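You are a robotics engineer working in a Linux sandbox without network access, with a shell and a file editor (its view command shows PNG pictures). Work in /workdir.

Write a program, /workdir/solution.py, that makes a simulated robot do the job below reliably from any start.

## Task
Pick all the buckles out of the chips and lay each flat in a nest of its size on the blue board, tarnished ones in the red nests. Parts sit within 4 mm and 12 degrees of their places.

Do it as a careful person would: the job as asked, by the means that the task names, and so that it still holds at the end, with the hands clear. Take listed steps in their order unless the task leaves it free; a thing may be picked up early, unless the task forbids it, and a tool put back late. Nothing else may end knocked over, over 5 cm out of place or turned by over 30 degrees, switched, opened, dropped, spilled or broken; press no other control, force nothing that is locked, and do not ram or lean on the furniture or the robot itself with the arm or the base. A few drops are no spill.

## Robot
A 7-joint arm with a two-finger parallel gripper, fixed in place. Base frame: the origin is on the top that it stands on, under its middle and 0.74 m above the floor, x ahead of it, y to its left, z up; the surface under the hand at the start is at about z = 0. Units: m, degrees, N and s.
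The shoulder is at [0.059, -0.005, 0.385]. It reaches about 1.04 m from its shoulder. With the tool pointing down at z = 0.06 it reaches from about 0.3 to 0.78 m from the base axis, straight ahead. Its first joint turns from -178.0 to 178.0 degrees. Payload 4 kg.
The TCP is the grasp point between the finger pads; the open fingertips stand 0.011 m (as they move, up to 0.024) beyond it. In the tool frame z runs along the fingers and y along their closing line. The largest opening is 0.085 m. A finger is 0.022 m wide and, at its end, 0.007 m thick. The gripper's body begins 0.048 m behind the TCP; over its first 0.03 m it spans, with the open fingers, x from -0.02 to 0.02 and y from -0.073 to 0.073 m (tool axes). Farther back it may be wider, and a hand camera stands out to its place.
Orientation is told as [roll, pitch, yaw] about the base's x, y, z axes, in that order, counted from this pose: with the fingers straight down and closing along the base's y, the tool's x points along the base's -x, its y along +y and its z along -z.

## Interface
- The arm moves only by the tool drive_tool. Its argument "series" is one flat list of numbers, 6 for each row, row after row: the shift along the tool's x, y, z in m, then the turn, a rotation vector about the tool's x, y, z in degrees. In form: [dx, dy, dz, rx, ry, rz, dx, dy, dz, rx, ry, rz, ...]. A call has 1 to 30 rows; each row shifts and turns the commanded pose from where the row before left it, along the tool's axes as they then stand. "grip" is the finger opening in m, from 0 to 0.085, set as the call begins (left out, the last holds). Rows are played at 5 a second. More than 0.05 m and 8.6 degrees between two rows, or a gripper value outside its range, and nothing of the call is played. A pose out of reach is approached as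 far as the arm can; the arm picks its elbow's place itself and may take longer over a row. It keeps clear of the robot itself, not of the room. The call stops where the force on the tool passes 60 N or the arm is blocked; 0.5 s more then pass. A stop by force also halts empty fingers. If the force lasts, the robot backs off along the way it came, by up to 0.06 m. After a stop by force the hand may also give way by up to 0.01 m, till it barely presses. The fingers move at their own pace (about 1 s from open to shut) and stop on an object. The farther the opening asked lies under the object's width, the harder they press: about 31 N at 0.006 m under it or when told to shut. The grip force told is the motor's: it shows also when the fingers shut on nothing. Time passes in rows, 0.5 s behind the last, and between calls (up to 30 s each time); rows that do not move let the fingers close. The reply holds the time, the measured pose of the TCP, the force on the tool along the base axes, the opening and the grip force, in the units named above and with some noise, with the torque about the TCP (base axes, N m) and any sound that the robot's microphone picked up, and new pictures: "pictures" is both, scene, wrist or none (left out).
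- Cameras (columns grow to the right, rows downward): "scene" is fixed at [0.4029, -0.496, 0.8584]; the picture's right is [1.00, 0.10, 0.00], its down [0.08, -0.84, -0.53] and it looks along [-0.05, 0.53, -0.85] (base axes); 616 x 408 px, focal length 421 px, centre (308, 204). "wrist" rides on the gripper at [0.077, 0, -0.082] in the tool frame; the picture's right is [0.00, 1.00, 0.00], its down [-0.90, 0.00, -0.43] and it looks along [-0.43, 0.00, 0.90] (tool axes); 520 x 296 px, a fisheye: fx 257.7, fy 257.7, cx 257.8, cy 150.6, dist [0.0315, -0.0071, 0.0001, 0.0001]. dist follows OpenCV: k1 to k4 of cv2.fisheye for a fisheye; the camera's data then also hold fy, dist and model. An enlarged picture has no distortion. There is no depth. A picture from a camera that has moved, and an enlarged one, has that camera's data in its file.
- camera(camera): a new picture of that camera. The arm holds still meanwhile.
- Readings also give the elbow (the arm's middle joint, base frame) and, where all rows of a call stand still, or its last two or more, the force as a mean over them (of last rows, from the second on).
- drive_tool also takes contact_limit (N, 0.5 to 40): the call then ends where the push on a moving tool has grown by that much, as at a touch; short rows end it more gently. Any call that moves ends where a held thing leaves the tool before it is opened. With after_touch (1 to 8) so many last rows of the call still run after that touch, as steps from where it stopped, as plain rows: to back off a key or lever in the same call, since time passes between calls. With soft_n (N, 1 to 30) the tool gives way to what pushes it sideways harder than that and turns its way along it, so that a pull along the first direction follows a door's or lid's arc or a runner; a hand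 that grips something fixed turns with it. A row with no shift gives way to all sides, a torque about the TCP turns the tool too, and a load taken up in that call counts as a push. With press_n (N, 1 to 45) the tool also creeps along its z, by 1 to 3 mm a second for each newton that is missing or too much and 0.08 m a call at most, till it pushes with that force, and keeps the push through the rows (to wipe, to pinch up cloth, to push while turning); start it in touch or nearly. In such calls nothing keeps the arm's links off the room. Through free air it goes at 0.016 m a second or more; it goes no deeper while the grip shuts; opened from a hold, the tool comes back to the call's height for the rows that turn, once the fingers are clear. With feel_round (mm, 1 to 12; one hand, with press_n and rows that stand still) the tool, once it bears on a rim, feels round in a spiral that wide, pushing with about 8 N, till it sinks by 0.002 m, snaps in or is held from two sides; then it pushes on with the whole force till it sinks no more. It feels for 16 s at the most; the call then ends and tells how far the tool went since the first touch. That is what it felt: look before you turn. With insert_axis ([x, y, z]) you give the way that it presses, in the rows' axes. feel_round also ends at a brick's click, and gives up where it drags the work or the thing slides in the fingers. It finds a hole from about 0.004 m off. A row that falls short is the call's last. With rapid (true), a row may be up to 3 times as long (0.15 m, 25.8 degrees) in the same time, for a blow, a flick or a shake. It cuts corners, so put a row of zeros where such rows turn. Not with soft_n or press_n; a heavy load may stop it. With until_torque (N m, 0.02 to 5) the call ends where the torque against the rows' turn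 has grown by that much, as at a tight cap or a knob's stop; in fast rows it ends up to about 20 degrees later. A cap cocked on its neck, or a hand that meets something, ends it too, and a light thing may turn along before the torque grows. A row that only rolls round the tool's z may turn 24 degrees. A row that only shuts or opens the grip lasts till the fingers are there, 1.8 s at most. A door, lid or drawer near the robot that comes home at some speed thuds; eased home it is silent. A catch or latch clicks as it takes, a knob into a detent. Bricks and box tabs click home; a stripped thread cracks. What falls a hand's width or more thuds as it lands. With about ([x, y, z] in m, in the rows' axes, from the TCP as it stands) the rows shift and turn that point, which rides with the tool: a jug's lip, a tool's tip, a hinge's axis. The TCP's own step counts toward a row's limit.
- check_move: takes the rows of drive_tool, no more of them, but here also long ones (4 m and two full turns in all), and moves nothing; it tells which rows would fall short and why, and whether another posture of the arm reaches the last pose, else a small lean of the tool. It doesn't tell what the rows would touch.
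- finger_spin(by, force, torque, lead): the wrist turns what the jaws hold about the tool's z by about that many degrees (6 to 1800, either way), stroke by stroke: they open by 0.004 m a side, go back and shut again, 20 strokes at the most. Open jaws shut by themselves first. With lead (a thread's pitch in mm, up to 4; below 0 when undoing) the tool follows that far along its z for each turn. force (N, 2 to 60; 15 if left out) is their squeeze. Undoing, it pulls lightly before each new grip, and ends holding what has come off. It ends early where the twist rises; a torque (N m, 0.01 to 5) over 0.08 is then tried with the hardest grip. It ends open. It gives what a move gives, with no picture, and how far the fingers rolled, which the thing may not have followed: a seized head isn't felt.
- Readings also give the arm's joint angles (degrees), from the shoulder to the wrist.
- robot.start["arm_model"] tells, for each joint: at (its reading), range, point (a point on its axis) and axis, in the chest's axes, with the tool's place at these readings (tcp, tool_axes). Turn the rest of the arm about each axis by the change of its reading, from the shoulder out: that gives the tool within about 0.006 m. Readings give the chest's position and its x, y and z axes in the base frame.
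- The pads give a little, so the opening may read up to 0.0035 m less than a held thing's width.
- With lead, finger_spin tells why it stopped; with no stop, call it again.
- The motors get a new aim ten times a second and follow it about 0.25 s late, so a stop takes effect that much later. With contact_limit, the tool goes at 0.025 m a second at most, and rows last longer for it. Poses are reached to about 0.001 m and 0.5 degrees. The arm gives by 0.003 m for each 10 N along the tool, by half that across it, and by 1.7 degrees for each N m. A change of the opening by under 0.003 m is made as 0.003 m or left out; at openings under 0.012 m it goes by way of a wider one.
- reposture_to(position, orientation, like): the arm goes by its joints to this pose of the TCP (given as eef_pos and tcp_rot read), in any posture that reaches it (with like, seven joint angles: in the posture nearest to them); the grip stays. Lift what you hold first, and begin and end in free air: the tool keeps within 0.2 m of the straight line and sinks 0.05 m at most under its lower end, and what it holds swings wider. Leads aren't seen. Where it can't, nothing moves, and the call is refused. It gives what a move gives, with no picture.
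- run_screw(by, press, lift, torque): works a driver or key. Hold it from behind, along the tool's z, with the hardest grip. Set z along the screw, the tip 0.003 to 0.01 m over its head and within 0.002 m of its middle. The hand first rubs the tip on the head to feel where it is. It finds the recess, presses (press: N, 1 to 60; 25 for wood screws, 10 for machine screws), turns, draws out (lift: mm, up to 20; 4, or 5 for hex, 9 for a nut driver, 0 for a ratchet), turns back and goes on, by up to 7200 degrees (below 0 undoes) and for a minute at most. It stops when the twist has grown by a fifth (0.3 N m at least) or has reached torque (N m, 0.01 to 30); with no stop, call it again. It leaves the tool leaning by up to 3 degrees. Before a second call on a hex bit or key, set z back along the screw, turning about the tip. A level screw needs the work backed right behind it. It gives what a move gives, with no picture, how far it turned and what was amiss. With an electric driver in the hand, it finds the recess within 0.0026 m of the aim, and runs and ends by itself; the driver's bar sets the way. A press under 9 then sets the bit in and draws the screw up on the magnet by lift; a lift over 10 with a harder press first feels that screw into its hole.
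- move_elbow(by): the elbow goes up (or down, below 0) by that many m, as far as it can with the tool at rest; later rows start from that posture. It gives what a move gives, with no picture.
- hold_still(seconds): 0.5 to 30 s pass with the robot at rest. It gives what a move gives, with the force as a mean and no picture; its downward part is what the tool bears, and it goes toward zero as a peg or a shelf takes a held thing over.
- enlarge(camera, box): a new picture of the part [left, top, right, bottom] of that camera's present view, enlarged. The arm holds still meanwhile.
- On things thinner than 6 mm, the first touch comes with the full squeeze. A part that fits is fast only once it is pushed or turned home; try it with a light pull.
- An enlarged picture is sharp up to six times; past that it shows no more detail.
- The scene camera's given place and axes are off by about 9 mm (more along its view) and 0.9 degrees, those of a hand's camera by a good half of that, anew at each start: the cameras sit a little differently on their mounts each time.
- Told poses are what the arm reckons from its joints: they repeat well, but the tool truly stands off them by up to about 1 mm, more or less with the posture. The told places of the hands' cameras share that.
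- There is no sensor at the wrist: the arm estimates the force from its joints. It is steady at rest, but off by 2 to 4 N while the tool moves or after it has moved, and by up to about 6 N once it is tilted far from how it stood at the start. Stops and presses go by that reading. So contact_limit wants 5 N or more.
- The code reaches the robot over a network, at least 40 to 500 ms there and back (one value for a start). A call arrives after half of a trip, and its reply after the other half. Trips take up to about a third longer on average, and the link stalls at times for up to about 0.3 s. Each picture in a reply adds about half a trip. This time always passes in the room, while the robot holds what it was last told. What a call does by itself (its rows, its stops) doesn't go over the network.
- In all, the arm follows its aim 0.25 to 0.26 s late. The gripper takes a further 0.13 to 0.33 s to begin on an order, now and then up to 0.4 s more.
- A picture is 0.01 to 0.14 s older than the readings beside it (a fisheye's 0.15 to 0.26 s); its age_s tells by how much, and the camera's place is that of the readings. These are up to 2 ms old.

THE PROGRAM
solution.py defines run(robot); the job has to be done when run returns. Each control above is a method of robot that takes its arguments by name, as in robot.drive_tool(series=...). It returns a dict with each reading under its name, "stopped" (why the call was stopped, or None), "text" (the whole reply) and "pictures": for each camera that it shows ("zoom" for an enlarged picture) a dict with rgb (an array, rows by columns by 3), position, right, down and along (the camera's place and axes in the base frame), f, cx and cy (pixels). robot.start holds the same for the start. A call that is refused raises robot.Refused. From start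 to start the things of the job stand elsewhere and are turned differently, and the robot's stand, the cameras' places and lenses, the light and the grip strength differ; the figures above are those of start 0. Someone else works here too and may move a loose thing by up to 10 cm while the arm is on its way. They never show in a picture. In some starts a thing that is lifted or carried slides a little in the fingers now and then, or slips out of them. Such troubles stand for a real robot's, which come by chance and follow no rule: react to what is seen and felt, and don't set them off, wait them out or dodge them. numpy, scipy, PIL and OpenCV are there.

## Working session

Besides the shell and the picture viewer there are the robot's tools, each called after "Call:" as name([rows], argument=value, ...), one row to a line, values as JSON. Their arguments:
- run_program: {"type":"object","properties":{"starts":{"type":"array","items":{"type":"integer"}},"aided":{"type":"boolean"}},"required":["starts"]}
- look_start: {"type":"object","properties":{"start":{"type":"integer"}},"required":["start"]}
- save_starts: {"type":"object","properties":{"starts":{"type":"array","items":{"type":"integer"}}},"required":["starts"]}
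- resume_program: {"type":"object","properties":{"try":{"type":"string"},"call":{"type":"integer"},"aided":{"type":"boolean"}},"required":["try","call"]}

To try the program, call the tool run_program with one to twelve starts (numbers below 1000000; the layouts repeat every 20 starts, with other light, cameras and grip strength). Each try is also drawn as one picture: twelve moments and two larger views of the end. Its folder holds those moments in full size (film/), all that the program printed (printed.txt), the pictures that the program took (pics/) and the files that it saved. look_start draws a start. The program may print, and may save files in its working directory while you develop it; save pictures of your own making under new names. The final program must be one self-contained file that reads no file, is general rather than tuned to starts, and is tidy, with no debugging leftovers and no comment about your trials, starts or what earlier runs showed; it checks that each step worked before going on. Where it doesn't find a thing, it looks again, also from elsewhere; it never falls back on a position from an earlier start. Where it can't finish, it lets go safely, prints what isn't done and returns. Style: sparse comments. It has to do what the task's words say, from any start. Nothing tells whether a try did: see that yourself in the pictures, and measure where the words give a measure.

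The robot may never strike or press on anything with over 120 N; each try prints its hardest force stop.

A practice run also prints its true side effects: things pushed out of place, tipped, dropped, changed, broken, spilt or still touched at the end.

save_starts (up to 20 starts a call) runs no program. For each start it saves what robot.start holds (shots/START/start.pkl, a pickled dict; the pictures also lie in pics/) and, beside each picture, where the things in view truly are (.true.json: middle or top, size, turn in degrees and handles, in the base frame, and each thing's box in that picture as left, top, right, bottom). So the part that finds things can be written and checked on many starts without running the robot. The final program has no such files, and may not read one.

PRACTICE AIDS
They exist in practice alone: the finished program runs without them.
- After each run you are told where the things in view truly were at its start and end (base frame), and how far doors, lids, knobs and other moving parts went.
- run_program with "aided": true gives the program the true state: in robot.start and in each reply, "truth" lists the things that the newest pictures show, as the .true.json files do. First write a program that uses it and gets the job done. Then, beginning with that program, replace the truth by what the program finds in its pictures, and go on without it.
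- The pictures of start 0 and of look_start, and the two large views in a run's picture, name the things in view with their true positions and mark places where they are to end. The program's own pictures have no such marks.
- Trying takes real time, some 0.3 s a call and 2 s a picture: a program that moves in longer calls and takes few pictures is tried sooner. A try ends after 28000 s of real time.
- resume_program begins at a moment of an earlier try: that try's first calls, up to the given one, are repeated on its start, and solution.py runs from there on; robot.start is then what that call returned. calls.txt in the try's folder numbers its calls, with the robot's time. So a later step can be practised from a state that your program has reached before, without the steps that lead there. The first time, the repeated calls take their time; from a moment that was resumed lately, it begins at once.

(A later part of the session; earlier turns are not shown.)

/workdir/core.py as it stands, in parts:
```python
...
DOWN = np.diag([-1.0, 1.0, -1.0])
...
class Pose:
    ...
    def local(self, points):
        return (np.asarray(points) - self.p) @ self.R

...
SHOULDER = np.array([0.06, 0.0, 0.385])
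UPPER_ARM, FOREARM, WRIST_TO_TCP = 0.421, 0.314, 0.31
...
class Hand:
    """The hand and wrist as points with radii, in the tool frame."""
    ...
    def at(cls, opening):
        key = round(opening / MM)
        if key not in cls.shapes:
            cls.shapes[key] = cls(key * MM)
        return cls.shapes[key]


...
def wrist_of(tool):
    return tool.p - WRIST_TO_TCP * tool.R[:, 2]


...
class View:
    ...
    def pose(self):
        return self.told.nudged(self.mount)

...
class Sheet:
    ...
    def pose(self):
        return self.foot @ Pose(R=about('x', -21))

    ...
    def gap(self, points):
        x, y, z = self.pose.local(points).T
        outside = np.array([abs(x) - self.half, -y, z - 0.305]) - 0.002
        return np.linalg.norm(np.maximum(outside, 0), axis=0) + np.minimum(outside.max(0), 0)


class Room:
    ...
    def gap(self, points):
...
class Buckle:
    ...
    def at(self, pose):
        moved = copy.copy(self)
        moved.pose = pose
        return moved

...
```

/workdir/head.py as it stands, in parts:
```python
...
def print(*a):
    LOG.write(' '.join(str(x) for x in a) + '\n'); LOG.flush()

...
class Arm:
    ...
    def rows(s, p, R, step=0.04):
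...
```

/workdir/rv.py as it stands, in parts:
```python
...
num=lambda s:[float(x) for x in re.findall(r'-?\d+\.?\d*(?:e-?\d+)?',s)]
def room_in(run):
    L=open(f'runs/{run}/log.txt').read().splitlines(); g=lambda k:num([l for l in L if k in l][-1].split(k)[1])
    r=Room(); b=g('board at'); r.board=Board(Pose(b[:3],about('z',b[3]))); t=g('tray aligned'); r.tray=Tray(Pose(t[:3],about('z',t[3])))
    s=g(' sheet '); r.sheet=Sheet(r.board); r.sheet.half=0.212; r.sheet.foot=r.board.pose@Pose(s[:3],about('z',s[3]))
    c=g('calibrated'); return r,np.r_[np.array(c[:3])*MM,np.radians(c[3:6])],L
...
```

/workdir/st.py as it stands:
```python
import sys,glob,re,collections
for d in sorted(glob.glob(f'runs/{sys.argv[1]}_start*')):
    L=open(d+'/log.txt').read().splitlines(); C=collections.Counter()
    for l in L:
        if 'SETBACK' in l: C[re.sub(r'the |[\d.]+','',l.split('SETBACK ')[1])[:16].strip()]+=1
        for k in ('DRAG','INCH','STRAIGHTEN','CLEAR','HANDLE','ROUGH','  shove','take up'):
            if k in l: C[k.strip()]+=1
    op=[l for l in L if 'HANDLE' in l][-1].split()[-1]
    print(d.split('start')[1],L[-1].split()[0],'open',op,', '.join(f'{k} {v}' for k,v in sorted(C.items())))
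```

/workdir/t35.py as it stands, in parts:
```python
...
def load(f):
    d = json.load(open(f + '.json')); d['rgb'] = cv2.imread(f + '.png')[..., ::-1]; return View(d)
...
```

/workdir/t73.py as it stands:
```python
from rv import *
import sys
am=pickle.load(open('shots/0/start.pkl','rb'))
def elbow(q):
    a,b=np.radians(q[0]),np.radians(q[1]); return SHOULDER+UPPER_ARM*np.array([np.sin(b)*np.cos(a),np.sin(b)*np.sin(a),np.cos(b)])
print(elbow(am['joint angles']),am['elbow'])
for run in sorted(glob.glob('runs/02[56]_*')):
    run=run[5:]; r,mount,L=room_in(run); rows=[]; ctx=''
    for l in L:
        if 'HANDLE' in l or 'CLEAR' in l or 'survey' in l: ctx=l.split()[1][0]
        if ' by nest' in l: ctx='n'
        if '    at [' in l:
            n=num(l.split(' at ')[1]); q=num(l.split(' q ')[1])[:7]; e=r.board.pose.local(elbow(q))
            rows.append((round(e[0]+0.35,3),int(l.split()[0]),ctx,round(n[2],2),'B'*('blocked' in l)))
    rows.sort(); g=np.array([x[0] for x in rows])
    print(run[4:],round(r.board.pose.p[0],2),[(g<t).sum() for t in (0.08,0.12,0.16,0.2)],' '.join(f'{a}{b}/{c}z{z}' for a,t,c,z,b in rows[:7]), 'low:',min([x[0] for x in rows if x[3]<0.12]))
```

Call:
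run_program(starts=[312,313,314,315,316,317,318,319,320,321,322,323])

```text
start 312: the program ran to its end; ended at 2589 s after 1792 calls; force stops 0; side effects: none; picture: runs/027_start312/film.png
truly, at the start (base frame, m): small buckle middle [0.545, 0.038, 0.017], turned -170.0 degrees; small buckle middle [0.488, 0.096, 0.017], turned -101.0 degrees; tarnished buckle middle [0.624, -0.028, 0.013], turned -38.0 degrees; tarnished buckle middle [0.407, -0.004, 0.017], turned -159.0 degrees; small buckle middle [0.662, -0.058, 0.012], turned -103.0 degrees; small buckle middle [0.515, -0.105, 0.017], turned 96.0 degrees; small buckle middle [0.569, -0.069, 0.017], turned 81.0 degrees; small buckle middle [0.463, 0.038, 0.013], turned 43.0 degrees; medium buckle middle [0.409, -0.098, 0.022], turned 137.0 degrees; medium buckle middle [0.539, -0.209, 0.022], turned -101.0 degrees; medium buckle middle [0.503, -0.012, 0.022], turned -68.0 degrees; medium buckle middle [0.357, -0.042, 0.022], turned -163.0 degrees; large buckle middle [0.581, -0.173, 0.023], turned 31.0 degrees; large buckle middle [0.464, -0.056, 0.023], turned 34.0 degrees; large buckle middle [0.63, -0.132, 0.023], turned 49.0 degrees; large buckle middle [0.48, -0.16, 0.023], turned 33.0 degrees
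truly, at the end (base frame, m): small buckle middle [0.295, 0.093, 0.02], turned -44.0 degrees; small buckle middle [0.192, 0.195, 0.02], turned -45.0 degrees; tarnished buckle middle [0.208, 0.107, 0.02], turned -45.0 degrees; tarnished buckle middle [0.471, -0.012, 0.018], turned 143.0 degrees; small buckle middle [0.143, 0.245, 0.02], turned -45.0 degrees; small buckle middle [0.244, 0.144, 0.02], turned -45.0 degrees; small buckle middle [0.157, 0.158, 0.02], turned -45.0 degrees; medium buckle middle [0.285, 0.185, 0.021], turned -46.0 degrees; medium buckle middle [0.183, 0.287, 0.021], turned -45.0 degrees; medium buckle middle [0.234, 0.235, 0.021], turned -46.0 degrees; medium buckle middle [0.336, 0.134, 0.021], turned -45.0 degrees; large buckle middle [0.385, 0.183, 0.021], turned -45.0 degrees; large buckle middle [0.334, 0.234, 0.021], turned -45.0 degrees; large buckle middle [0.232, 0.336, 0.021], turned -45.0 degrees; large buckle middle [0.283, 0.285, 0.021], turned -45.0 degrees; leaflet middle [0.561, 0.264, 0.133], turned -45.0 degrees
TIME LIMIT

start 313: the program ran to its end; ended at 2258 s after 1342 calls; force stops 0; side effects: none; picture: runs/027_start313/film.png
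truly, at the start (base frame, m): small buckle middle [0.445, 0.141, 0.017], turned -169.0 degrees; small buckle middle [0.387, 0.197, 0.017], turned -100.0 degrees; tarnished buckle middle [0.504, 0.083, 0.017], turned -20.0 degrees; tarnished buckle middle [0.304, 0.119, 0.015], turned -140.0 degrees; small buckle middle [0.558, 0.03, 0.017], turned -91.0 degrees; small buckle middle [0.399, 0.015, 0.011], turned 124.0 degrees; small buckle middle [0.468, 0.039, 0.016], turned 62.0 degrees; small buckle middle [0.325, 0.174, 0.015], turned 43.0 degrees; medium buckle middle [0.303, 0.008, 0.022], turned 137.0 degrees; medium buckle middle [0.433, -0.103, 0.022], turned -101.0 degrees; medium buckle middle [0.397, 0.094, 0.022], turned -68.0 degrees; medium buckle middle [0.249, 0.067, 0.022], turned -159.0 degrees; large buckle middle [0.475, -0.067, 0.023], turned 31.0 degrees; large buckle middle [0.358, 0.05, 0.023], turned 34.0 degrees; large buckle middle [0.524, -0.026, 0.023], turned 49.0 degrees; large buckle middle [0.374, -0.054, 0.023], turned 32.0 degrees
truly, at the end (base frame, m): small buckle middle [0.036, 0.352, 0.02], turned -45.0 degrees; small buckle middle [0.05, 0.263, 0.02], turned -45.0 degrees; tarnished buckle middle [0.152, 0.161, 0.02], turned -45.0 degrees; tarnished buckle middle [0.101, 0.214, 0.02], turned -45.0 degrees; small buckle middle [-0.001, 0.314, 0.02], turned -45.0 degrees; small buckle middle [0.189, 0.199, 0.02], turned -45.0 degrees; small buckle middle [0.086, 0.301, 0.02], turned -45.0 degrees; small buckle middle [0.137, 0.25, 0.02], turned -45.0 degrees; medium buckle middle [0.23, 0.24, 0.021], turned -45.0 degrees; medium buckle middle [0.128, 0.341, 0.021], turned -45.0 degrees; medium buckle middle [0.179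, 0.291, 0.021], turned -46.0 degrees; medium buckle middle [0.077, 0.392, 0.021], turned -45.0 degrees; large buckle middle [0.279, 0.289, 0.021], turned -45.0 degrees; large buckle middle [0.229, 0.34, 0.021], turned -45.0 degrees; large buckle middle [0.126, 0.442, 0.021], turned -45.0 degrees; large buckle middle [0.178, 0.391, 0.021], turned -45.0 degrees

start 314: the program ran to its end; ended at 2194 s after 1549 calls; force stops 0; side effects: none; picture: runs/027_start314/film.png
truly, at the start (base frame, m): small buckle middle [0.476, 0.109, 0.017], turned -174.0 degrees; small buckle middle [0.417, 0.167, 0.017], turned -101.0 degrees; tarnished buckle middle [0.532, 0.048, 0.017], turned -21.0 degrees; tarnished buckle middle [0.352, 0.073, 0.011], turned -175.0 degrees; small buckle middle [0.584, 0.008, 0.015], turned -84.0 degrees; small buckle middle [0.441, -0.022, 0.012], turned 121.0 degrees; small buckle middle [0.492, 0.009, 0.017], turned 69.0 degrees; small buckle middle [0.386, 0.126, 0.016], turned 47.0 degrees; medium buckle middle [0.339, -0.027, 0.022], turned 137.0 degrees; medium buckle middle [0.468, -0.138, 0.022], turned -101.0 degrees; medium buckle middle [0.432, 0.059, 0.022], turned -68.0 degrees; medium buckle middle [0.284, 0.032, 0.022], turned -159.0 degrees; large buckle middle [0.51, -0.102, 0.023], turned 31.0 degrees; large buckle middle [0.393, 0.015, 0.023], turned 34.0 degrees; large buckle middle [0.559, -0.061, 0.023], turned 49.0 degrees; large buckle middle [0.41, -0.089, 0.023], turned 33.0 degrees
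truly, at the end (base frame, m): small buckle middle [0.173, 0.215, 0.02], turned -45.0 degrees; small buckle middle [0.122, 0.265, 0.02], turned -45.0 degrees; tarnished buckle middle [0.188, 0.126, 0.02], turned -45.0 degrees; tarnished buckle middle [0.136, 0.178, 0.02], turned -45.0 degrees; small buckle middle [0.224, 0.164, 0.02], turned -45.0 degrees; small buckle middle [0.086, 0.229, 0.02], turned -46.0 degrees; small buckle middle [0.071, 0.316, 0.02], turned -45.0 degrees; small buckle middle [0.035, 0.278, 0.02], turned -45.0 degrees; medium buckle middle [0.265, 0.205, 0.021], turned -45.0 degrees; medium buckle middle [0.112, 0.357, 0.021], turned -45.0 degrees; medium buckle middle [0.163, 0.306, 0.021], turned -45.0 degrees; medium buckle middle [0.214, 0.255, 0.021], turned -45.0 degrees; large buckle middle [0.314, 0.254, 0.021], turned -45.0 degrees; large buckle middle [0.264, 0.305, 0.021], turned -45.0 degrees; large buckle middle [0.213, 0.356, 0.021], turned -45.0 degrees; large buckle middle [0.162, 0.407, 0.021], turned -45.0 degrees

start 315: the program ran to its end; ended at 2515 s after 1675 calls; force stops 0; side effects: none; picture: runs/027_start315/film.png
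truly, at the start (base frame, m): small buckle middle [0.412, -0.209, 0.017], turned 145.0 degrees; small buckle middle [0.413, -0.127, 0.017], turned -146.0 degrees; tarnished buckle middle [0.41, -0.298, 0.017], turned -68.0 degrees; tarnished buckle middle [0.294, -0.131, 0.017], turned 168.0 degrees; small buckle middle [0.416, -0.373, 0.017], turned -136.0 degrees; small buckle middle [0.286, -0.292, 0.017], turned 67.0 degrees; small buckle middle [0.343, -0.312, 0.012], turned 31.0 degrees; small buckle middle [0.361, -0.128, 0.017], turned 0.0 degrees; medium buckle middle [0.22, -0.209, 0.022], turned 92.0 degrees; medium buckle middle [0.233, -0.379, 0.022], turned -146.0 degrees; medium buckle middle [0.347, -0.214, 0.022], turned -113.0 degrees; medium buckle middle [0.223, -0.128, 0.022], turned 156.0 degrees; large buckle middle [0.288, -0.383, 0.023], turned -14.0 degrees; large buckle middle [0.288, -0.218, 0.023], turned -11.0 degrees; large buckle middle [0.352, -0.389, 0.023], turned 4.0 degrees; large buckle middle [0.227, -0.303, 0.023], turned -13.0 degrees
truly, at the end (base frame, m): small buckle middle [0.222, 0.151, 0.02], turned -90.0 degrees; tarnished buckle middle [0.222, 0.006, 0.02], turned -90.0 degrees; tarnished buckle middle [0.223, 0.078, 0.02], turned -90.0 degrees; small buckle middle [0.273, 0.223, 0.02], turned -90.0 degrees; small buckle middle [0.274, 0.078, 0.02], turned -90.0 degrees; small buckle middle [0.275, 0.006, 0.02], turned -90.0 degrees; small buckle middle [0.273, 0.151, 0.02], turned -90.0 degrees; medium buckle middle [0.333, 0.006, 0.021], turned -90.0 degrees; medium buckle middle [0.332, 0.223, 0.021], turned -90.0 degrees; medium buckle middle [0.332, 0.151, 0.021], turned -90.0 degrees; medium buckle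 middle [0.332, 0.079, 0.021], turned -90.0 degrees; large buckle middle [0.401, 0.152, 0.021], turned -90.0 degrees; large buckle middle [0.402, 0.007, 0.021], turned -90.0 degrees; large buckle middle [0.401, 0.223, 0.021], turned -90.0 degrees; large buckle middle [0.401, 0.079, 0.021], turned -90.0 degrees; leaflet middle [0.573, -0.034, 0.133], turned -87.0 degrees

start 316: the program ran to its end; ended at 3153 s after 1813 calls; force stops 0; side effects: none; picture: runs/027_start316/film.png
truly, at the start (base frame, m): small buckle middle [0.409, 0.362, 0.017], turned -125.0 degrees; small buckle middle [0.327, 0.358, 0.017], turned -54.0 degrees; tarnished buckle middle [0.498, 0.36, 0.017], turned 22.0 degrees; tarnished buckle middle [0.315, 0.234, 0.016], turned -99.0 degrees; small buckle middle [0.571, 0.365, 0.017], turned -51.0 degrees; small buckle middle [0.492, 0.237, 0.017], turned 157.0 degrees; small buckle middle [0.517, 0.295, 0.012], turned 124.0 degrees; small buckle middle [0.309, 0.302, 0.015], turned 97.0 degrees; medium buckle middle [0.409, 0.17, 0.022], turned -178.0 degrees; medium buckle middle [0.587, 0.182, 0.022], turned -52.0 degrees; medium buckle middle [0.414, 0.297, 0.022], turned -23.0 degrees; medium buckle middle [0.328, 0.173, 0.022], turned -114.0 degrees; large buckle middle [0.588, 0.238, 0.023], turned 80.0 degrees; large buckle middle [0.418, 0.239, 0.023], turned 79.0 degrees; large buckle middle [0.589, 0.302, 0.023], turned 94.0 degrees; large buckle middle [0.503, 0.177, 0.023], turned 77.0 degrees
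truly, at the end (base frame, m): small buckle middle [0.049, 0.223, 0.02], turned 0.0 degrees; small buckle middle [0.193, 0.225, 0.02], turned 0.0 degrees; tarnished buckle middle [0.194, 0.172, 0.02], turned 0.0 degrees; tarnished buckle middle [0.12, 0.172, 0.02], turned 0.0 degrees; small buckle middle [0.12, 0.224, 0.02], turned 0.0 degrees; medium buckle middle [0.049, 0.282, 0.021], turned 0.0 degrees; medium buckle middle [-0.023, 0.282, 0.021], turned 0.0 degrees; medium buckle middle [0.121, 0.282, 0.021], turned 1.0 degrees; medium buckle middle [0.193, 0.282, 0.021], turned 0.0 degrees; large buckle middle [0.049, 0.351, 0.021], turned 0.0 degrees; large buckle middle [0.193, 0.352, 0.021], turned 0.0 degrees; large buckle middle [-0.023, 0.352, 0.021], turned 0.0 degrees; large buckle middle [0.12, 0.352, 0.021], turned 0.0 degrees; leaflet middle [0.26, 0.534, 0.133], turned 0.0 degrees
TIME LIMIT

start 317: the program ran to its end; ended at 2937 s after 1921 calls; force stops 0; side effects: vibrator leaflet was pushed out of place; picture: runs/027_start317/film.png
truly, at the start (base frame, m): small buckle middle [0.474, 0.038, 0.017], turned -170.0 degrees; small buckle middle [0.425, 0.083, 0.012], turned -100.0 degrees; tarnished buckle middle [0.528, -0.015, 0.014], turned -17.0 degrees; tarnished buckle middle [0.33, 0.012, 0.016], turned 170.0 degrees; small buckle middle [0.593, -0.076, 0.017], turned -91.0 degrees; small buckle middle [0.462, -0.123, 0.012], turned 91.0 degrees; small buckle middle [0.489, -0.057, 0.017], turned 61.0 degrees; small buckle middle [0.375, 0.051, 0.017], turned 39.0 degrees; medium buckle middle [0.339, -0.098, 0.022], turned 137.0 degrees; medium buckle middle [0.468, -0.209, 0.022], turned -101.0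 degrees; medium buckle middle [0.432, -0.012, 0.022], turned -68.0 degrees; medium buckle middle [0.284, -0.039, 0.022], turned -159.0 degrees; large buckle middle [0.51, -0.173, 0.023], turned 31.0 degrees; large buckle middle [0.393, -0.056, 0.023], turned 34.0 degrees; large buckle middle [0.559, -0.132, 0.023], turned 49.0 degrees; large buckle middle [0.41, -0.16, 0.023], turned 33.0 degrees
truly, at the end (base frame, m): small buckle middle [0.071, 0.245, 0.02], turned -45.0 degrees; tarnished buckle middle [0.137, 0.106, 0.02], turned -46.0 degrees; tarnished buckle middle [0.188, 0.056, 0.02], turned -45.0 degrees; small buckle middle [0.173, 0.144, 0.02], turned -45.0 degrees; small buckle middle [0.121, 0.194, 0.02], turned -45.0 degrees; small buckle middle [0.224, 0.093, 0.02], turned -45.0 degrees; small buckle middle [0.085, 0.157, 0.02], turned -45.0 degrees; medium buckle middle [0.163, 0.236, 0.021], turned -45.0 degrees; medium buckle middle [0.113, 0.287, 0.021], turned -45.0 degrees; medium buckle middle [0.214, 0.185, 0.021], turned -45.0 degrees; medium buckle middle [0.264, 0.134, 0.021], turned -45.0 degrees; large buckle middle [0.314, 0.184, 0.021], turned -46.0 degrees; large buckle middle [0.264, 0.234, 0.021], turned -45.0 degrees; large buckle middle [0.162, 0.336, 0.021], turned -45.0 degrees; large buckle middle [0.212, 0.285, 0.021], turned -45.0 degrees; leaflet middle [0.482, 0.255, 0.133], turned -43.0 degrees

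start 318: the program ran to its end; ended at 2365 s after 1812 calls; force stops 1, the hardest at 60 N; side effects: none; picture: runs/027_start318/film.png
truly, at the start (base frame, m): small buckle middle [0.552, 0.039, 0.017], turned -165.0 degrees; small buckle middle [0.493, 0.089, 0.017], turned -108.0 degrees; tarnished buckle middle [0.606, -0.027, 0.017], turned -23.0 degrees; tarnished buckle middle [0.417, -0.009, 0.013], turned 180.0 degrees; small buckle middle [0.664, -0.076, 0.017], turned -91.0 degrees; small buckle middle [0.518, -0.105, 0.017], turned 96.0 degrees; small buckle middle [0.562, -0.062, 0.017], turned 69.0 degrees; small buckle middle [0.448, 0.055, 0.017], turned 61.0 degrees; medium buckle middle [0.409, -0.098, 0.022], turned 137.0 degrees; medium buckle middle [0.541, -0.211, 0.022], turned -99.0 degrees; medium buckle middle [0.503, -0.012, 0.022], turned -68.0 degrees; medium buckle middle [0.354, -0.037, 0.022], turned -153.0 degrees; large buckle middle [0.582, -0.174, 0.023], turned 33.0 degrees; large buckle middle [0.464, -0.056, 0.023], turned 34.0 degrees; large buckle middle [0.63, -0.132, 0.023], turned 49.0 degrees; large buckle middle [0.48, -0.16, 0.023], turned 33.0 degrees
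truly, at the end (base frame, m): small buckle middle [0.105, 0.209, 0.02], turned -45.0 degrees; small buckle middle [0.244, 0.144, 0.02], turned -45.0 degrees; tarnished buckle middle [0.207, 0.106, 0.02], turned -45.0 degrees; tarnished buckle middle [0.258, 0.056, 0.02], turned -45.0 degrees; small buckle middle [0.295, 0.093, 0.02], turned -45.0 degrees; small buckle middle [0.156, 0.158, 0.02], turned -45.0 degrees; small buckle middle [0.193, 0.195, 0.02], turned -45.0 degrees; small buckle middle [0.142, 0.245, 0.02], turned -45.0 degrees; medium buckle middle [0.284, 0.184, 0.021], turned -45.0 degrees; medium buckle middle [0.183, 0.286, 0.021], turned -45.0 degrees; medium buckle middle [0.234, 0.236, 0.021], turned -45.0 degrees; medium buckle middle [0.336, 0.134, 0.021], turned -44.0 degrees; large buckle middle [0.283, 0.285, 0.021], turned -45.0 degrees; large buckle middle [0.385, 0.184, 0.021], turned -45.0 degrees; large buckle middle [0.334, 0.234, 0.021], turned -45.0 degrees; leaflet middle [0.552, 0.269, 0.133], turned -45.0 degrees

start 319: the program ran to its end; ended at 2037 s after 1471 calls; force stops 0; side effects: none; picture: runs/027_start319/film.png
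truly, at the start (base frame, m): small buckle middle [0.545, 0.038, 0.017], turned -170.0 degrees; small buckle middle [0.488, 0.096, 0.017], turned -101.0 degrees; tarnished buckle middle [0.61, -0.022, 0.017], turned -9.0 degrees; tarnished buckle middle [0.407, 0.004, 0.017], turned -154.0 degrees; small buckle middle [0.664, -0.076, 0.017], turned -91.0 degrees; small buckle middle [0.527, -0.121, 0.013], turned 113.0 degrees; small buckle middle [0.562, -0.062, 0.017], turned 69.0 degrees; small buckle middle [0.437, 0.061, 0.016], turned 43.0 degrees; medium buckle middle [0.409, -0.1, 0.022], turned 135.0 degrees; medium buckle middle [0.536, -0.215, 0.022], turned -102.0 degrees; medium buckle middle [0.503, -0.012, 0.022], turned -68.0 degrees; medium buckle middle [0.355, -0.039, 0.022], turned -159.0 degrees; large buckle middle [0.578, -0.18, 0.023], turned 30.0 degrees; large buckle middle [0.464, -0.056, 0.023], turned 34.0 degrees; large buckle middle [0.63, -0.132, 0.023], turned 49.0 degrees; large buckle middle [0.48, -0.16, 0.023], turned 33.0 degrees
truly, at the end (base frame, m): small buckle middle [0.156, 0.158, 0.02], turned -45.0 degrees; small buckle middle [0.142, 0.246, 0.02], turned -45.0 degrees; tarnished buckle middle [0.207, 0.106, 0.02], turned -45.0 degrees; tarnished buckle middle [0.259, 0.055, 0.02], turned -45.0 degrees; small buckle middle [0.295, 0.092, 0.02], turned -45.0 degrees; small buckle middle [0.105, 0.208, 0.02], turned -46.0 degrees; small buckle middle [0.193, 0.195, 0.02], turned -45.0 degrees; small buckle middle [0.244, 0.144, 0.02], turned -45.0 degrees; medium buckle middle [0.336, 0.134, 0.021], turned -45.0 degrees; medium buckle middle [0.183, 0.286, 0.021], turned -45.0 degrees; medium buckle middle [0.234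, 0.235, 0.021], turned -45.0 degrees; medium buckle middle [0.285, 0.185, 0.021], turned -45.0 degrees; large buckle middle [0.233, 0.336, 0.021], turned -45.0 degrees; large buckle middle [0.385, 0.183, 0.021], turned -45.0 degrees; large buckle middle [0.284, 0.285, 0.021], turned -45.0 degrees; large buckle middle [0.334, 0.235, 0.021], turned -45.0 degrees

start 320: the program ran to its end; ended at 2917 s after 1920 calls; force stops 0; side effects: none; picture: runs/027_start320/film.png
truly, at the start (base frame, m): small buckle middle [0.479, 0.031, 0.017], turned -170.0 degrees; small buckle middle [0.417, 0.096, 0.017], turned -101.0 degrees; tarnished buckle middle [0.534, -0.007, 0.013], turned -21.0 degrees; tarnished buckle middle [0.347, -0.006, 0.012], turned -168.0 degrees; small buckle middle [0.593, -0.076, 0.017], turned -91.0 degrees; small buckle middle [0.464, -0.12, 0.013], turned 125.0 degrees; small buckle middle [0.492, -0.062, 0.017], turned 69.0 degrees; small buckle middle [0.384, 0.044, 0.016], turned 47.0 degrees; medium buckle middle [0.339, -0.098, 0.022], turned 137.0 degrees; medium buckle middle [0.465, -0.212, 0.022], turned -99.0 degrees; medium buckle middle [0.432, -0.012, 0.022], turned -68.0 degrees; medium buckle middle [0.284, -0.039, 0.022], turned -159.0 degrees; large buckle middle [0.506, -0.175, 0.023], turned 33.0 degrees; large buckle middle [0.393, -0.056, 0.023], turned 34.0 degrees; large buckle middle [0.559, -0.132, 0.023], turned 49.0 degrees; large buckle middle [0.41, -0.16, 0.023], turned 33.0 degrees
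truly, at the end (base frame, m): small buckle middle [0.034, 0.208, 0.02], turned -45.0 degrees; small buckle middle [0.071, 0.245, 0.02], turned -45.0 degrees; tarnished buckle middle [0.291, -0.225, 0.004], turned 172.0 degrees; tarnished buckle middle [0.187, 0.055, 0.02], turned -45.0 degrees; small buckle middle [0.121, 0.194, 0.02], turned -45.0 degrees; small buckle middle [0.085, 0.158, 0.02], turned -45.0 degrees; small buckle middle [0.173, 0.143, 0.02], turned -45.0 degrees; small buckle middle [0.225, 0.093, 0.02], turned -45.0 degrees; medium buckle middle [0.214, 0.185, 0.021], turned -45.0 degrees; medium buckle middle [0.113, 0.286, 0.021], turned -45.0 degrees; medium buckle middle [0.164, 0.235, 0.021], turned -45.0 degrees; medium buckle middle [0.265, 0.135, 0.021], turned -45.0 degrees; large buckle middle [0.314, 0.183, 0.021], turned -45.0 degrees; large buckle middle [0.264, 0.235, 0.021], turned -44.0 degrees; large buckle middle [0.162, 0.337, 0.021], turned -45.0 degrees; large buckle middle [0.212, 0.285, 0.021], turned -45.0 degrees
TIME LIMIT

start 321: the program ran to its end; ended at 2244 s after 1480 calls; force stops 0; side effects: none; picture: runs/027_start321/film.png
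truly, at the start (base frame, m): small buckle middle [0.549, 0.035, 0.017], turned -170.0 degrees; small buckle middle [0.488, 0.096, 0.017], turned -101.0 degrees; tarnished buckle middle [0.6, -0.012, 0.012], turned -22.0 degrees; tarnished buckle middle [0.388, 0.015, 0.016], turned -160.0 degrees; small buckle middle [0.664, -0.076, 0.017], turned -91.0 degrees; small buckle middle [0.524, -0.102, 0.016], turned 121.0 degrees; small buckle middle [0.587, -0.081, 0.012], turned 81.0 degrees; small buckle middle [0.447, 0.047, 0.016], turned 33.0 degrees; medium buckle middle [0.409, -0.098, 0.022], turned 137.0 degrees; medium buckle middle [0.539, -0.209, 0.022], turned -101.0 degrees; medium buckle middle [0.503, -0.012, 0.022], turned -68.0 degrees; medium buckle middle [0.355, -0.039, 0.022], turned -159.0 degrees; large buckle middle [0.581, -0.173, 0.023], turned 31.0 degrees; large buckle middle [0.464, -0.056, 0.023], turned 34.0 degrees; large buckle middle [0.63, -0.132, 0.023], turned 49.0 degrees; large buckle middle [0.48, -0.16, 0.023], turned 33.0 degrees
truly, at the end (base frame, m): small buckle middle [0.295, 0.093, 0.02], turned -45.0 degrees; small buckle middle [0.193, 0.194, 0.02], turned -45.0 degrees; tarnished buckle middle [0.259, 0.056, 0.02], turned -45.0 degrees; tarnished buckle middle [0.208, 0.106, 0.02], turned -45.0 degrees; small buckle middle [0.244, 0.144, 0.02], turned -45.0 degrees; small buckle middle [0.105, 0.208, 0.02], turned -46.0 degrees; small buckle middle [0.156, 0.157, 0.02], turned -45.0 degrees; small buckle middle [0.142, 0.246, 0.02], turned -45.0 degrees; medium buckle middle [0.285, 0.185, 0.021], turned -45.0 degrees; medium buckle middle [0.183, 0.287, 0.021], turned -45.0 degrees; medium buckle middle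 [0.234, 0.235, 0.021], turned -45.0 degrees; medium buckle middle [0.336, 0.134, 0.021], turned -45.0 degrees; large buckle middle [0.385, 0.183, 0.021], turned -45.0 degrees; large buckle middle [0.335, 0.234, 0.021], turned -45.0 degrees; large buckle middle [0.233, 0.336, 0.021], turned -45.0 degrees; large buckle middle [0.283, 0.285, 0.021], turned -45.0 degrees

start 322: the program ran to its end; ended at 2218 s after 1313 calls; force stops 0; side effects: none; picture: runs/027_start322/film.png
truly, at the start (base frame, m): small buckle middle [0.441, 0.145, 0.017], turned -168.0 degrees; small buckle middle [0.382, 0.202, 0.017], turned -101.0 degrees; tarnished buckle middle [0.5, 0.079, 0.017], turned -23.0 degrees; tarnished buckle middle [0.309, 0.115, 0.013], turned -169.0 degrees; small buckle middle [0.551, 0.034, 0.017], turned -83.0 degrees; small buckle middle [0.409, -0.004, 0.017], turned 112.0 degrees; small buckle middle [0.456, 0.044, 0.017], turned 69.0 degrees; small buckle middle [0.336, 0.163, 0.017], turned 43.0 degrees; medium buckle middle [0.303, 0.008, 0.022], turned 137.0 degrees; medium buckle middle [0.433, -0.103, 0.022], turned -101.0 degrees; medium buckle middle [0.404, 0.09, 0.022], turned -70.0 degrees; medium buckle middle [0.249, 0.067, 0.022], turned -159.0 degrees; large buckle middle [0.475, -0.067, 0.023], turned 31.0 degrees; large buckle middle [0.358, 0.05, 0.023], turned 34.0 degrees; large buckle middle [0.524, -0.026, 0.023], turned 49.0 degrees; large buckle middle [0.374, -0.054, 0.023], turned 32.0 degrees
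truly, at the end (base frame, m): small buckle middle [0.036, 0.351, 0.02], turned -45.0 degrees; tarnished buckle middle [0.152, 0.162, 0.02], turned -45.0 degrees; tarnished buckle middle [0.101, 0.213, 0.02], turned -45.0 degrees; small buckle middle [0.189, 0.198, 0.02], turned -45.0 degrees; small buckle middle [0.138, 0.249, 0.02], turned -46.0 degrees; small buckle middle [0.087, 0.301, 0.02], turned -45.0 degrees; small buckle middle [-0.001, 0.315, 0.02], turned -45.0 degrees; medium buckle middle [0.23, 0.239, 0.021], turned -45.0 degrees; medium buckle middle [0.128, 0.342, 0.021], turned -45.0 degrees; medium buckle middle [0.077, 0.392, 0.021], turned -46.0 degrees; medium buckle middle [0.179, 0.291, 0.021], turned -45.0 degrees; large buckle middle [0.279, 0.289, 0.021], turned -45.0 degrees; large buckle middle [0.228, 0.34, 0.021], turned -45.0 degrees; large buckle middle [0.127, 0.442, 0.021], turned -45.0 degrees; large buckle middle [0.178, 0.39, 0.021], turned -45.0 degrees; leaflet middle [0.455, 0.37, 0.133], turned -45.0 degrees

start 323: the program ran to its end; ended at 3169 s after 1813 calls; force stops 0; side effects: none; picture: runs/027_start323/film.png
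truly, at the start (base frame, m): small buckle middle [0.419, 0.37, 0.014], turned -133.0 degrees; small buckle middle [0.327, 0.363, 0.017], turned -56.0 degrees; tarnished buckle middle [0.498, 0.367, 0.017], turned 27.0 degrees; tarnished buckle middle [0.311, 0.234, 0.014], turned -107.0 degrees; small buckle middle [0.568, 0.363, 0.017], turned -49.0 degrees; small buckle middle [0.492, 0.237, 0.017], turned 157.0 degrees; small buckle middle [0.492, 0.308, 0.017], turned 117.0 degrees; small buckle middle [0.332, 0.304, 0.017], turned 81.0 degrees; medium buckle middle [0.409, 0.17, 0.022], turned -178.0 degrees; medium buckle middle [0.579, 0.183, 0.022], turned -56.0 degrees; medium buckle middle [0.414, 0.297, 0.022], turned -23.0 degrees; medium buckle middle [0.329, 0.176, 0.022], turned -109.0 degrees; large buckle middle [0.583, 0.239, 0.023], turned 76.0 degrees; large buckle middle [0.418, 0.239, 0.023], turned 79.0 degrees; large buckle middle [0.589, 0.302, 0.023], turned 94.0 degrees; large buckle middle [0.503, 0.177, 0.023], turned 77.0 degrees
truly, at the end (base frame, m): tarnished buckle middle [0.121, 0.172, 0.02], turned 1.0 degrees; tarnished buckle middle [0.193, 0.172, 0.02], turned 0.0 degrees; small buckle middle [0.122, 0.223, 0.02], turned 0.0 degrees; small buckle middle [0.048, 0.223, 0.02], turned 0.0 degrees; small buckle middle [0.193, 0.225, 0.02], turned 0.0 degrees; small buckle middle [0.049, 0.172, 0.02], turned -2.0 degrees; medium buckle middle [0.121, 0.282, 0.021], turned 0.0 degrees; medium buckle middle [-0.023, 0.282, 0.021], turned 0.0 degrees; medium buckle middle [0.049, 0.282, 0.021], turned 1.0 degrees; medium buckle middle [0.193, 0.281, 0.021], turned 0.0 degrees; large buckle middle [0.049, 0.352, 0.021], turned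 0.0 degrees; large buckle middle [0.194, 0.352, 0.021], turned 0.0 degrees; large buckle middle [-0.023, 0.352, 0.021], turned 0.0 degrees; large buckle middle [0.121, 0.351, 0.021], turned 0.0 degrees; leaflet middle [0.258, 0.527, 0.133], turned 0.0 degrees
TIME LIMIT
```

```bash
cd /workdir; python3 st.py 027 | cut -c1-220; grep -h "SETBACK" runs/027_*/log.txt | sed 's/^ *[0-9]* //; s/[0-9]\+/N/g' | cut -c1-90 | sort | uniq -c | sort -rn; grep -c "RAKE TEST" runs/027_*/log.txt | tr '\n' ' ' | sed 's/runs\/027_start//g; s/\/log.txt//g'; echo; grep "LEAFLET" runs/027_start317/log.txt runs/027_start316/log.txt runs/027_start315/log.txt| cut -c1-120; sed -i 's/runs\/02\[56\]_/runs\/027_/' t73.py; python3 t73.py | cut -c1-150
```

```text
312 4610 open 1 DRAG 6, HANDLE 57, INCH 1, ROUGH 1, STRAIGHTEN 5, again stopped in 1, arm fell short 3, buckle has slipp 1, buckle has to be 6, fingers missed 3
313 3711 open 1 HANDLE 43, STRAIGHTEN 1, stopped in row : 1
314 3826 open 1 DRAG 4, HANDLE 51, ROUGH 1, STRAIGHTEN 1, buckle has to be 4, fingers missed 3, stopped in row : 1
315 4504 open 1 DRAG 9, HANDLE 63, STRAIGHTEN 2, buckle has to be 9, fingers missed 9
316 4600 open 1 HANDLE 62, STRAIGHTEN 3, fingers missed 1, shove 9, stopped in row : 6
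317 4558 open 1 CLEAR 6, DRAG 3, HANDLE 64, INCH 1, ROUGH 2, STRAIGHTEN 4, again buckle has 1, arm fell short 3, buckle has to be 3, fingers missed 1, shove 7, stopped in row : 4, take up 2
318 3472 open 1 CLEAR 7, HANDLE 51, STRAIGHTEN 7, arm fell short 1, buckle has slipp 1, fingers missed 1, no buckle shows 1, stopped in row : 5, take up 2
319 3074 open 1 HANDLE 50, STRAIGHTEN 1, fingers missed 2, stopped in row : 6
320 4604 open 1 CLEAR 8, DRAG 7, HANDLE 70, INCH 1, ROUGH 3, STRAIGHTEN 5, buckle has to be 7, fingers missed 10, shove 8, take up 6
321 3522 open 1 CLEAR 6, DRAG 1, HANDLE 49, STRAIGHTEN 5, buckle has to be 1, fingers missed 1, stopped in row : 2, take up 3
322 3423 open 1 HANDLE 41, STRAIGHTEN 1
323 4601 open 1 HANDLE 65, STRAIGHTEN 4, buckle has slipp 1, buckle has to be 8, fingers missed 1, shove 8, stopped in row : 6
     38 SETBACK the buckle has to be shifted first
     32 SETBACK the fingers missed
     30 SETBACK stopped in row N: the held thing left the tool; the commanded pose is now the meas
      7 SETBACK the arm fell short
      3 SETBACK the buckle has slipped out
      1 SETBACK stopped in row N: the force on the tool passed its limit at N N (the readings are 
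      1 SETBACK no buckle shows in the fingers
      1 SETBACK again the buckle has slipped out
      1 SETBACK again stopped in row N: the held thing left the tool; the commanded pose is now th
312:0 313:0 314:1 315:0 316:0 317:0 318:0 319:1 320:0 321:1 322:1 323:0 
[ 0.32164199 -0.05704718  0.70985395] [0.3171, -0.0631, 0.7122]
start312 0.25 [0, 0, 0, 1] 0.169/nz0.15 0.214/Hz0.09 0.215/Hz0.09 0.216/Hz0.12 0.216/nz0.21 0.22/Hz0.21 0.23/Hz0.21 low: 0.214
start313 0.14 [0, 1, 1, 2] 0.118/Hz0.07 0.19/nz0.07 0.205/nz0.09 0.211/Hz0.06 0.212/nz0.09 0.217/nz0.07 0.22/nz0.07 low: 0.118
start314 0.18 [0, 0, 1, 5] 0.153/nz0.06 0.166/nz0.07 0.167/nz0.06 0.184/nz0.08 0.186/nz0.07 0.213/nz0.07 0.22/nz0.11 low: 0.153
start315 0.32 [0, 0, 0, 0] 0.214/Hz0.16 0.228/Hz0.16 0.242/nz0.09 0.268/nz0.11 0.271/Hz0.25 0.273/nz0.09 0.274/Hz0.06 low: 0.242
start316 0.08 [0, 0, 0, 2] 0.195/Hz0.09 0.199/Hz0.09 0.208/Hz0.09 0.21/Hz0.16 0.214/Hz0.05 0.215/Hz0.15 0.216/Hz0.07 low: 0.195
start317 0.18 [6, 11, 16, 29] 0.069/Hz0.05 0.069/Hz0.05 0.069/Hz0.05 0.069/Hz0.05 0.069/Hz0.05 0.072/Hz0.05 0.081/Hz0.06 low: 0.069
start318 0.25 [3, 6, 7, 18] 0.072/sz0.23 0.074/sz0.24 0.076/sz0.24 0.091/sz0.23 0.093/nz0.07 0.119/nz0.07 0.156/nz0.1 low: 0.093
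start319 0.25 [0, 0, 1, 3] 0.159/Hz0.06 0.183/Hz0.06 0.186/Hz0.06 0.21/Hz0.08 0.211/Hz0.17 0.214/Hz0.07 0.216/Hz0.15 low: 0.159
start320 0.18 [0, 0, 7, 23] 0.128/Hz0.14 0.136/Hz0.14 0.139/Hz0.14 0.152/Hz0.13 0.154/Hz0.13 0.154/Hz0.13 0.157/Hz0.12 low: 0.178
start321 0.25 [1, 4, 4, 4] 0.061/Hz0.06 0.096/Hz0.06 0.111/Hz0.07 0.119/Hz0.07 0.265/Hz0.14 0.273/Hz0.1 0.278/Hz0.06 low: 0.061
start322 0.14 [0, 0, 1, 3] 0.149/nz0.07 0.185/nz0.07 0.199/nz0.05 0.202/nz0.07 0.203/nz0.07 0.221/nz0.1 0.226/nz0.07 low: 0.149
start323 0.08 [0, 0, 2, 13] 0.139/nz0.09 0.155/nz0.09 0.163/nz0.09 0.169/nz0.09 0.179/nz0.09 0.195/Hz0.12 0.198/Hz0.05 low: 0.139
```

```bash
cd /workdir; for s in 313 314 315 317 318 319 321 322; do echo $s $(cat runs/027_start$s/printed.txt | head -3); done; cat > t77.py <<'EOF'
from rv import *
import sys
am=pickle.load(open('shots/0/start.pkl','rb'))
def elbow(q):
    a,b=np.radians(q[0]),np.radians(q[1]); return SHOULDER+UPPER_ARM*np.array([np.sin(b)*np.cos(a),np.sin(b)*np.sin(a),np.cos(b)])
for run in sys.argv[1:]:
    r,mount,L=room_in(run); rows=[]
    for l in L:
        if '    at [' in l:
            n=num(l.split(' at ')[1]); q=num(l.split(' q ')[1])[:7]; e=elbow(q); w=num(l.split(' w ')[1])[0]
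            tool=Pose(n[:3],Rotation.from_euler('xyz',n[3:6],degrees=True).as_matrix()@DOWN); h=Hand.at(w)
            fore=(r.sheet.gap(np.linspace(e,wrist_of(tool),8))-0.05).min(); hand=(r.sheet.gap(tool(h.body))-h.radii).min()
            rows.append((round(min(fore,hand),3),round(fore,3),round(hand,3),int(l.split()[0]),r.board.pose.local(tool.p).round(2).tolist()))
    rows.sort(); print(run,[l for l in L if ' sheet ' in l][0]); [print('  ',x) for x in rows[:5]]
EOF
python3 t77.py 027_start317 027_start320; python3 hs.py 027_start317 0 5000 | cut -c1-125 | tail -42; grep -h "    elbow" runs/027_start312/log.txt | awk '{print $1, $(NF-1)}' | awk 'NR%6==1' | tr '\n' ';'
```

```text
313
314
315
317
318
319
321
322
027_start317  113 sheet [0.18 0.16 0.  ] 0.9
   (-0.022, -0.022, 0.002, 3583, [-0.04, -0.03, 0.04])
   (-0.021, -0.021, 0.004, 3582, [-0.04, -0.03, 0.04])
   (-0.021, -0.021, 0.004, 3592, [-0.04, 0.01, 0.07])
   (-0.02, -0.02, 0.003, 3576, [-0.04, -0.03, 0.05])
   (-0.019, -0.019, 0.004, 3579, [-0.04, -0.03, 0.04])
027_start320  108 sheet [0.093 0.158 0.   ] 1.4
   (-0.012, -0.012, 0.007, 1966, [-0.12, -0.01, 0.08])
   (-0.01, -0.01, 0.009, 1978, [-0.12, -0.01, 0.08])
   (-0.008, -0.008, 0.004, 1969, [-0.11, -0.04, 0.05])
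   (-0.007, -0.007, 0.006, 1972, [-0.11, -0.04, 0.05])
   (-0.005, -0.005, 0.012, 2008, [-0.12, -0.02, 0.08])
1810 smal [396 -345 2] t0 s.91 c.00 T- ok G(90,35,b2.5) 28/28 h-0.1 29N place
1883 smal [224 93 20] t0 s.95 c.00 T-
1892 smal [362 36 13] t25 s.68 c.04 T- drag 5 -19 0 
1943 smal [475 38 17] t1 s.92 c.00 T- G(90,-1,b3.5) 28/28 h0.5 15N shed set
2016 smal [247 -198 2] t0 s.91 c.00 T- ok G(90,50,b2.5) 28/28 h0.7 29N place
2096 smal [71 246 20] t0 s.96 c.00 T-
2102 smal [425 83 12] t30 s.74 c.06 T- drag 14 -4 0 
2174 smal [461 -123 11] t28 s.47 c.30 T- G(0,29,b3.0) 33/33 h1.6 10N shed set
2257 smal [368 -373 2] t0 s.89 c.01 T- S1 unclean
2269 CLEAR [ 390 -362 4] 13x11 chip True S1 up w5.6 0.4
2303 CLEAR [ 391 -365 4] 12x10 chip True
2309 smal [368 -373 2] t0 s.90 c.00 T- ok G(39,51,b1.5) 37/38 h0.2 22N place
2371 smal [122 195 20] t0 s.84 c.00 T-
2383 tarn [327 10 16] t2 s.79 c.00 T- G(270,17,b3.5) 28/28 h0.9 13N shed set
2472 tarn [270 -274 2] t0 s.65 c.00 T- str ok G(90,35,b2.5) 28/28 h0.4 30N place
2551 tarn [187 56 20] t0 s.90 c.00 T-
2560 tarn [527 -14 11] t28 s.45 c.10 T- drag 19 -5 0 
2635 smal [437 81 11] t27 s.74 c.00 T- G(0,17,b4.2) 33/33 h1.8 10N shed set
2749 smal [219 -224 2] t0 s.92 c.00 T- ok G(141,39,b1.3) 37/38 h-0.6 25N place
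2849 smal [53 228 26] t1 s.91 c.00 T- INCH shove
2918 smal [45 220 25] t16 s.75 c.00 T- shove
2980 smal [39 215 24] t13 s.83 c.00 T- shove
3052 smal [34 209 20] t0 s.79 c.00 T-
3079 smal [370 26 11] t27 s.64 c.03 T- R(180,0,b3.1) 33/34 h1.7 10N shed set
3207 smal [370 -374 2] t179 s.91 c.00 T- ok G(90,62,b2.3) 28/28 h0.5 30N set
3316 smal [248 -209 2] t0 s.88 c.00 T- ok G(39,63,b1.1) 37/38 h-0.2 23N place
3448 smal [106 178 26] t1 s.80 c.00 T- shove
3524 smal [102 175 26] t2 s.82 c.00 T- shove
3592 smal [96 170 25] t16 s.64 c.00 T- shove
3664 smal [91 164 24] t13 s.80 c.00 T- shove
3714 smal [84 158 20] t0 s.81 c.00 T-
3727 tarn [530 -15 12] t30 s.55 c.00 T- R(60,0,b2.4) 27/33 h0.6 1N 
3774 tarn [530 -14 12] t30 s.37 c.00 T- G(0,31,b1.9) 33/33 h0.6 10N shed LOST
3855 tarn [470 -156 18] t10 s.77 c.00 T- G(90,-10,b3.8) 28/28 h-0.6 14N shed set
3913 tarn [368 -374 2] t0 s.68 c.00 T- str ok G(39,43,b1.4) 37/38 h-0.2 23N LOST
3989 tarn [286 -161 2] t0 s.73 c.00 T- G(90,-0,b4.5) 28/28 h0.8 30N set
4044 tarn [220 -225 2] t0 s.67 c.00 T- ok G(39,43,b1.4) 37/38 h0.7 24N place
4150 tarn [136 107 20] t0 s.83 c.00 T- S1 S1 S1
4300 CLEAR [ 712 -432 4] 74x3 chip False
4313 CLEAR [ 867 -275 4] 14x2 chip True S1 up w25.9 9.2 LOST LOST
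4384 CLEAR [815 99 4] 8x5 chip True
4395 CLEAR [314 184 21] t0 s.96 c.00 T-
84 57.4;1945 1053.0;2531 1388.1;3224 1687.8;3554 1832.9;4020 2187.4;
```

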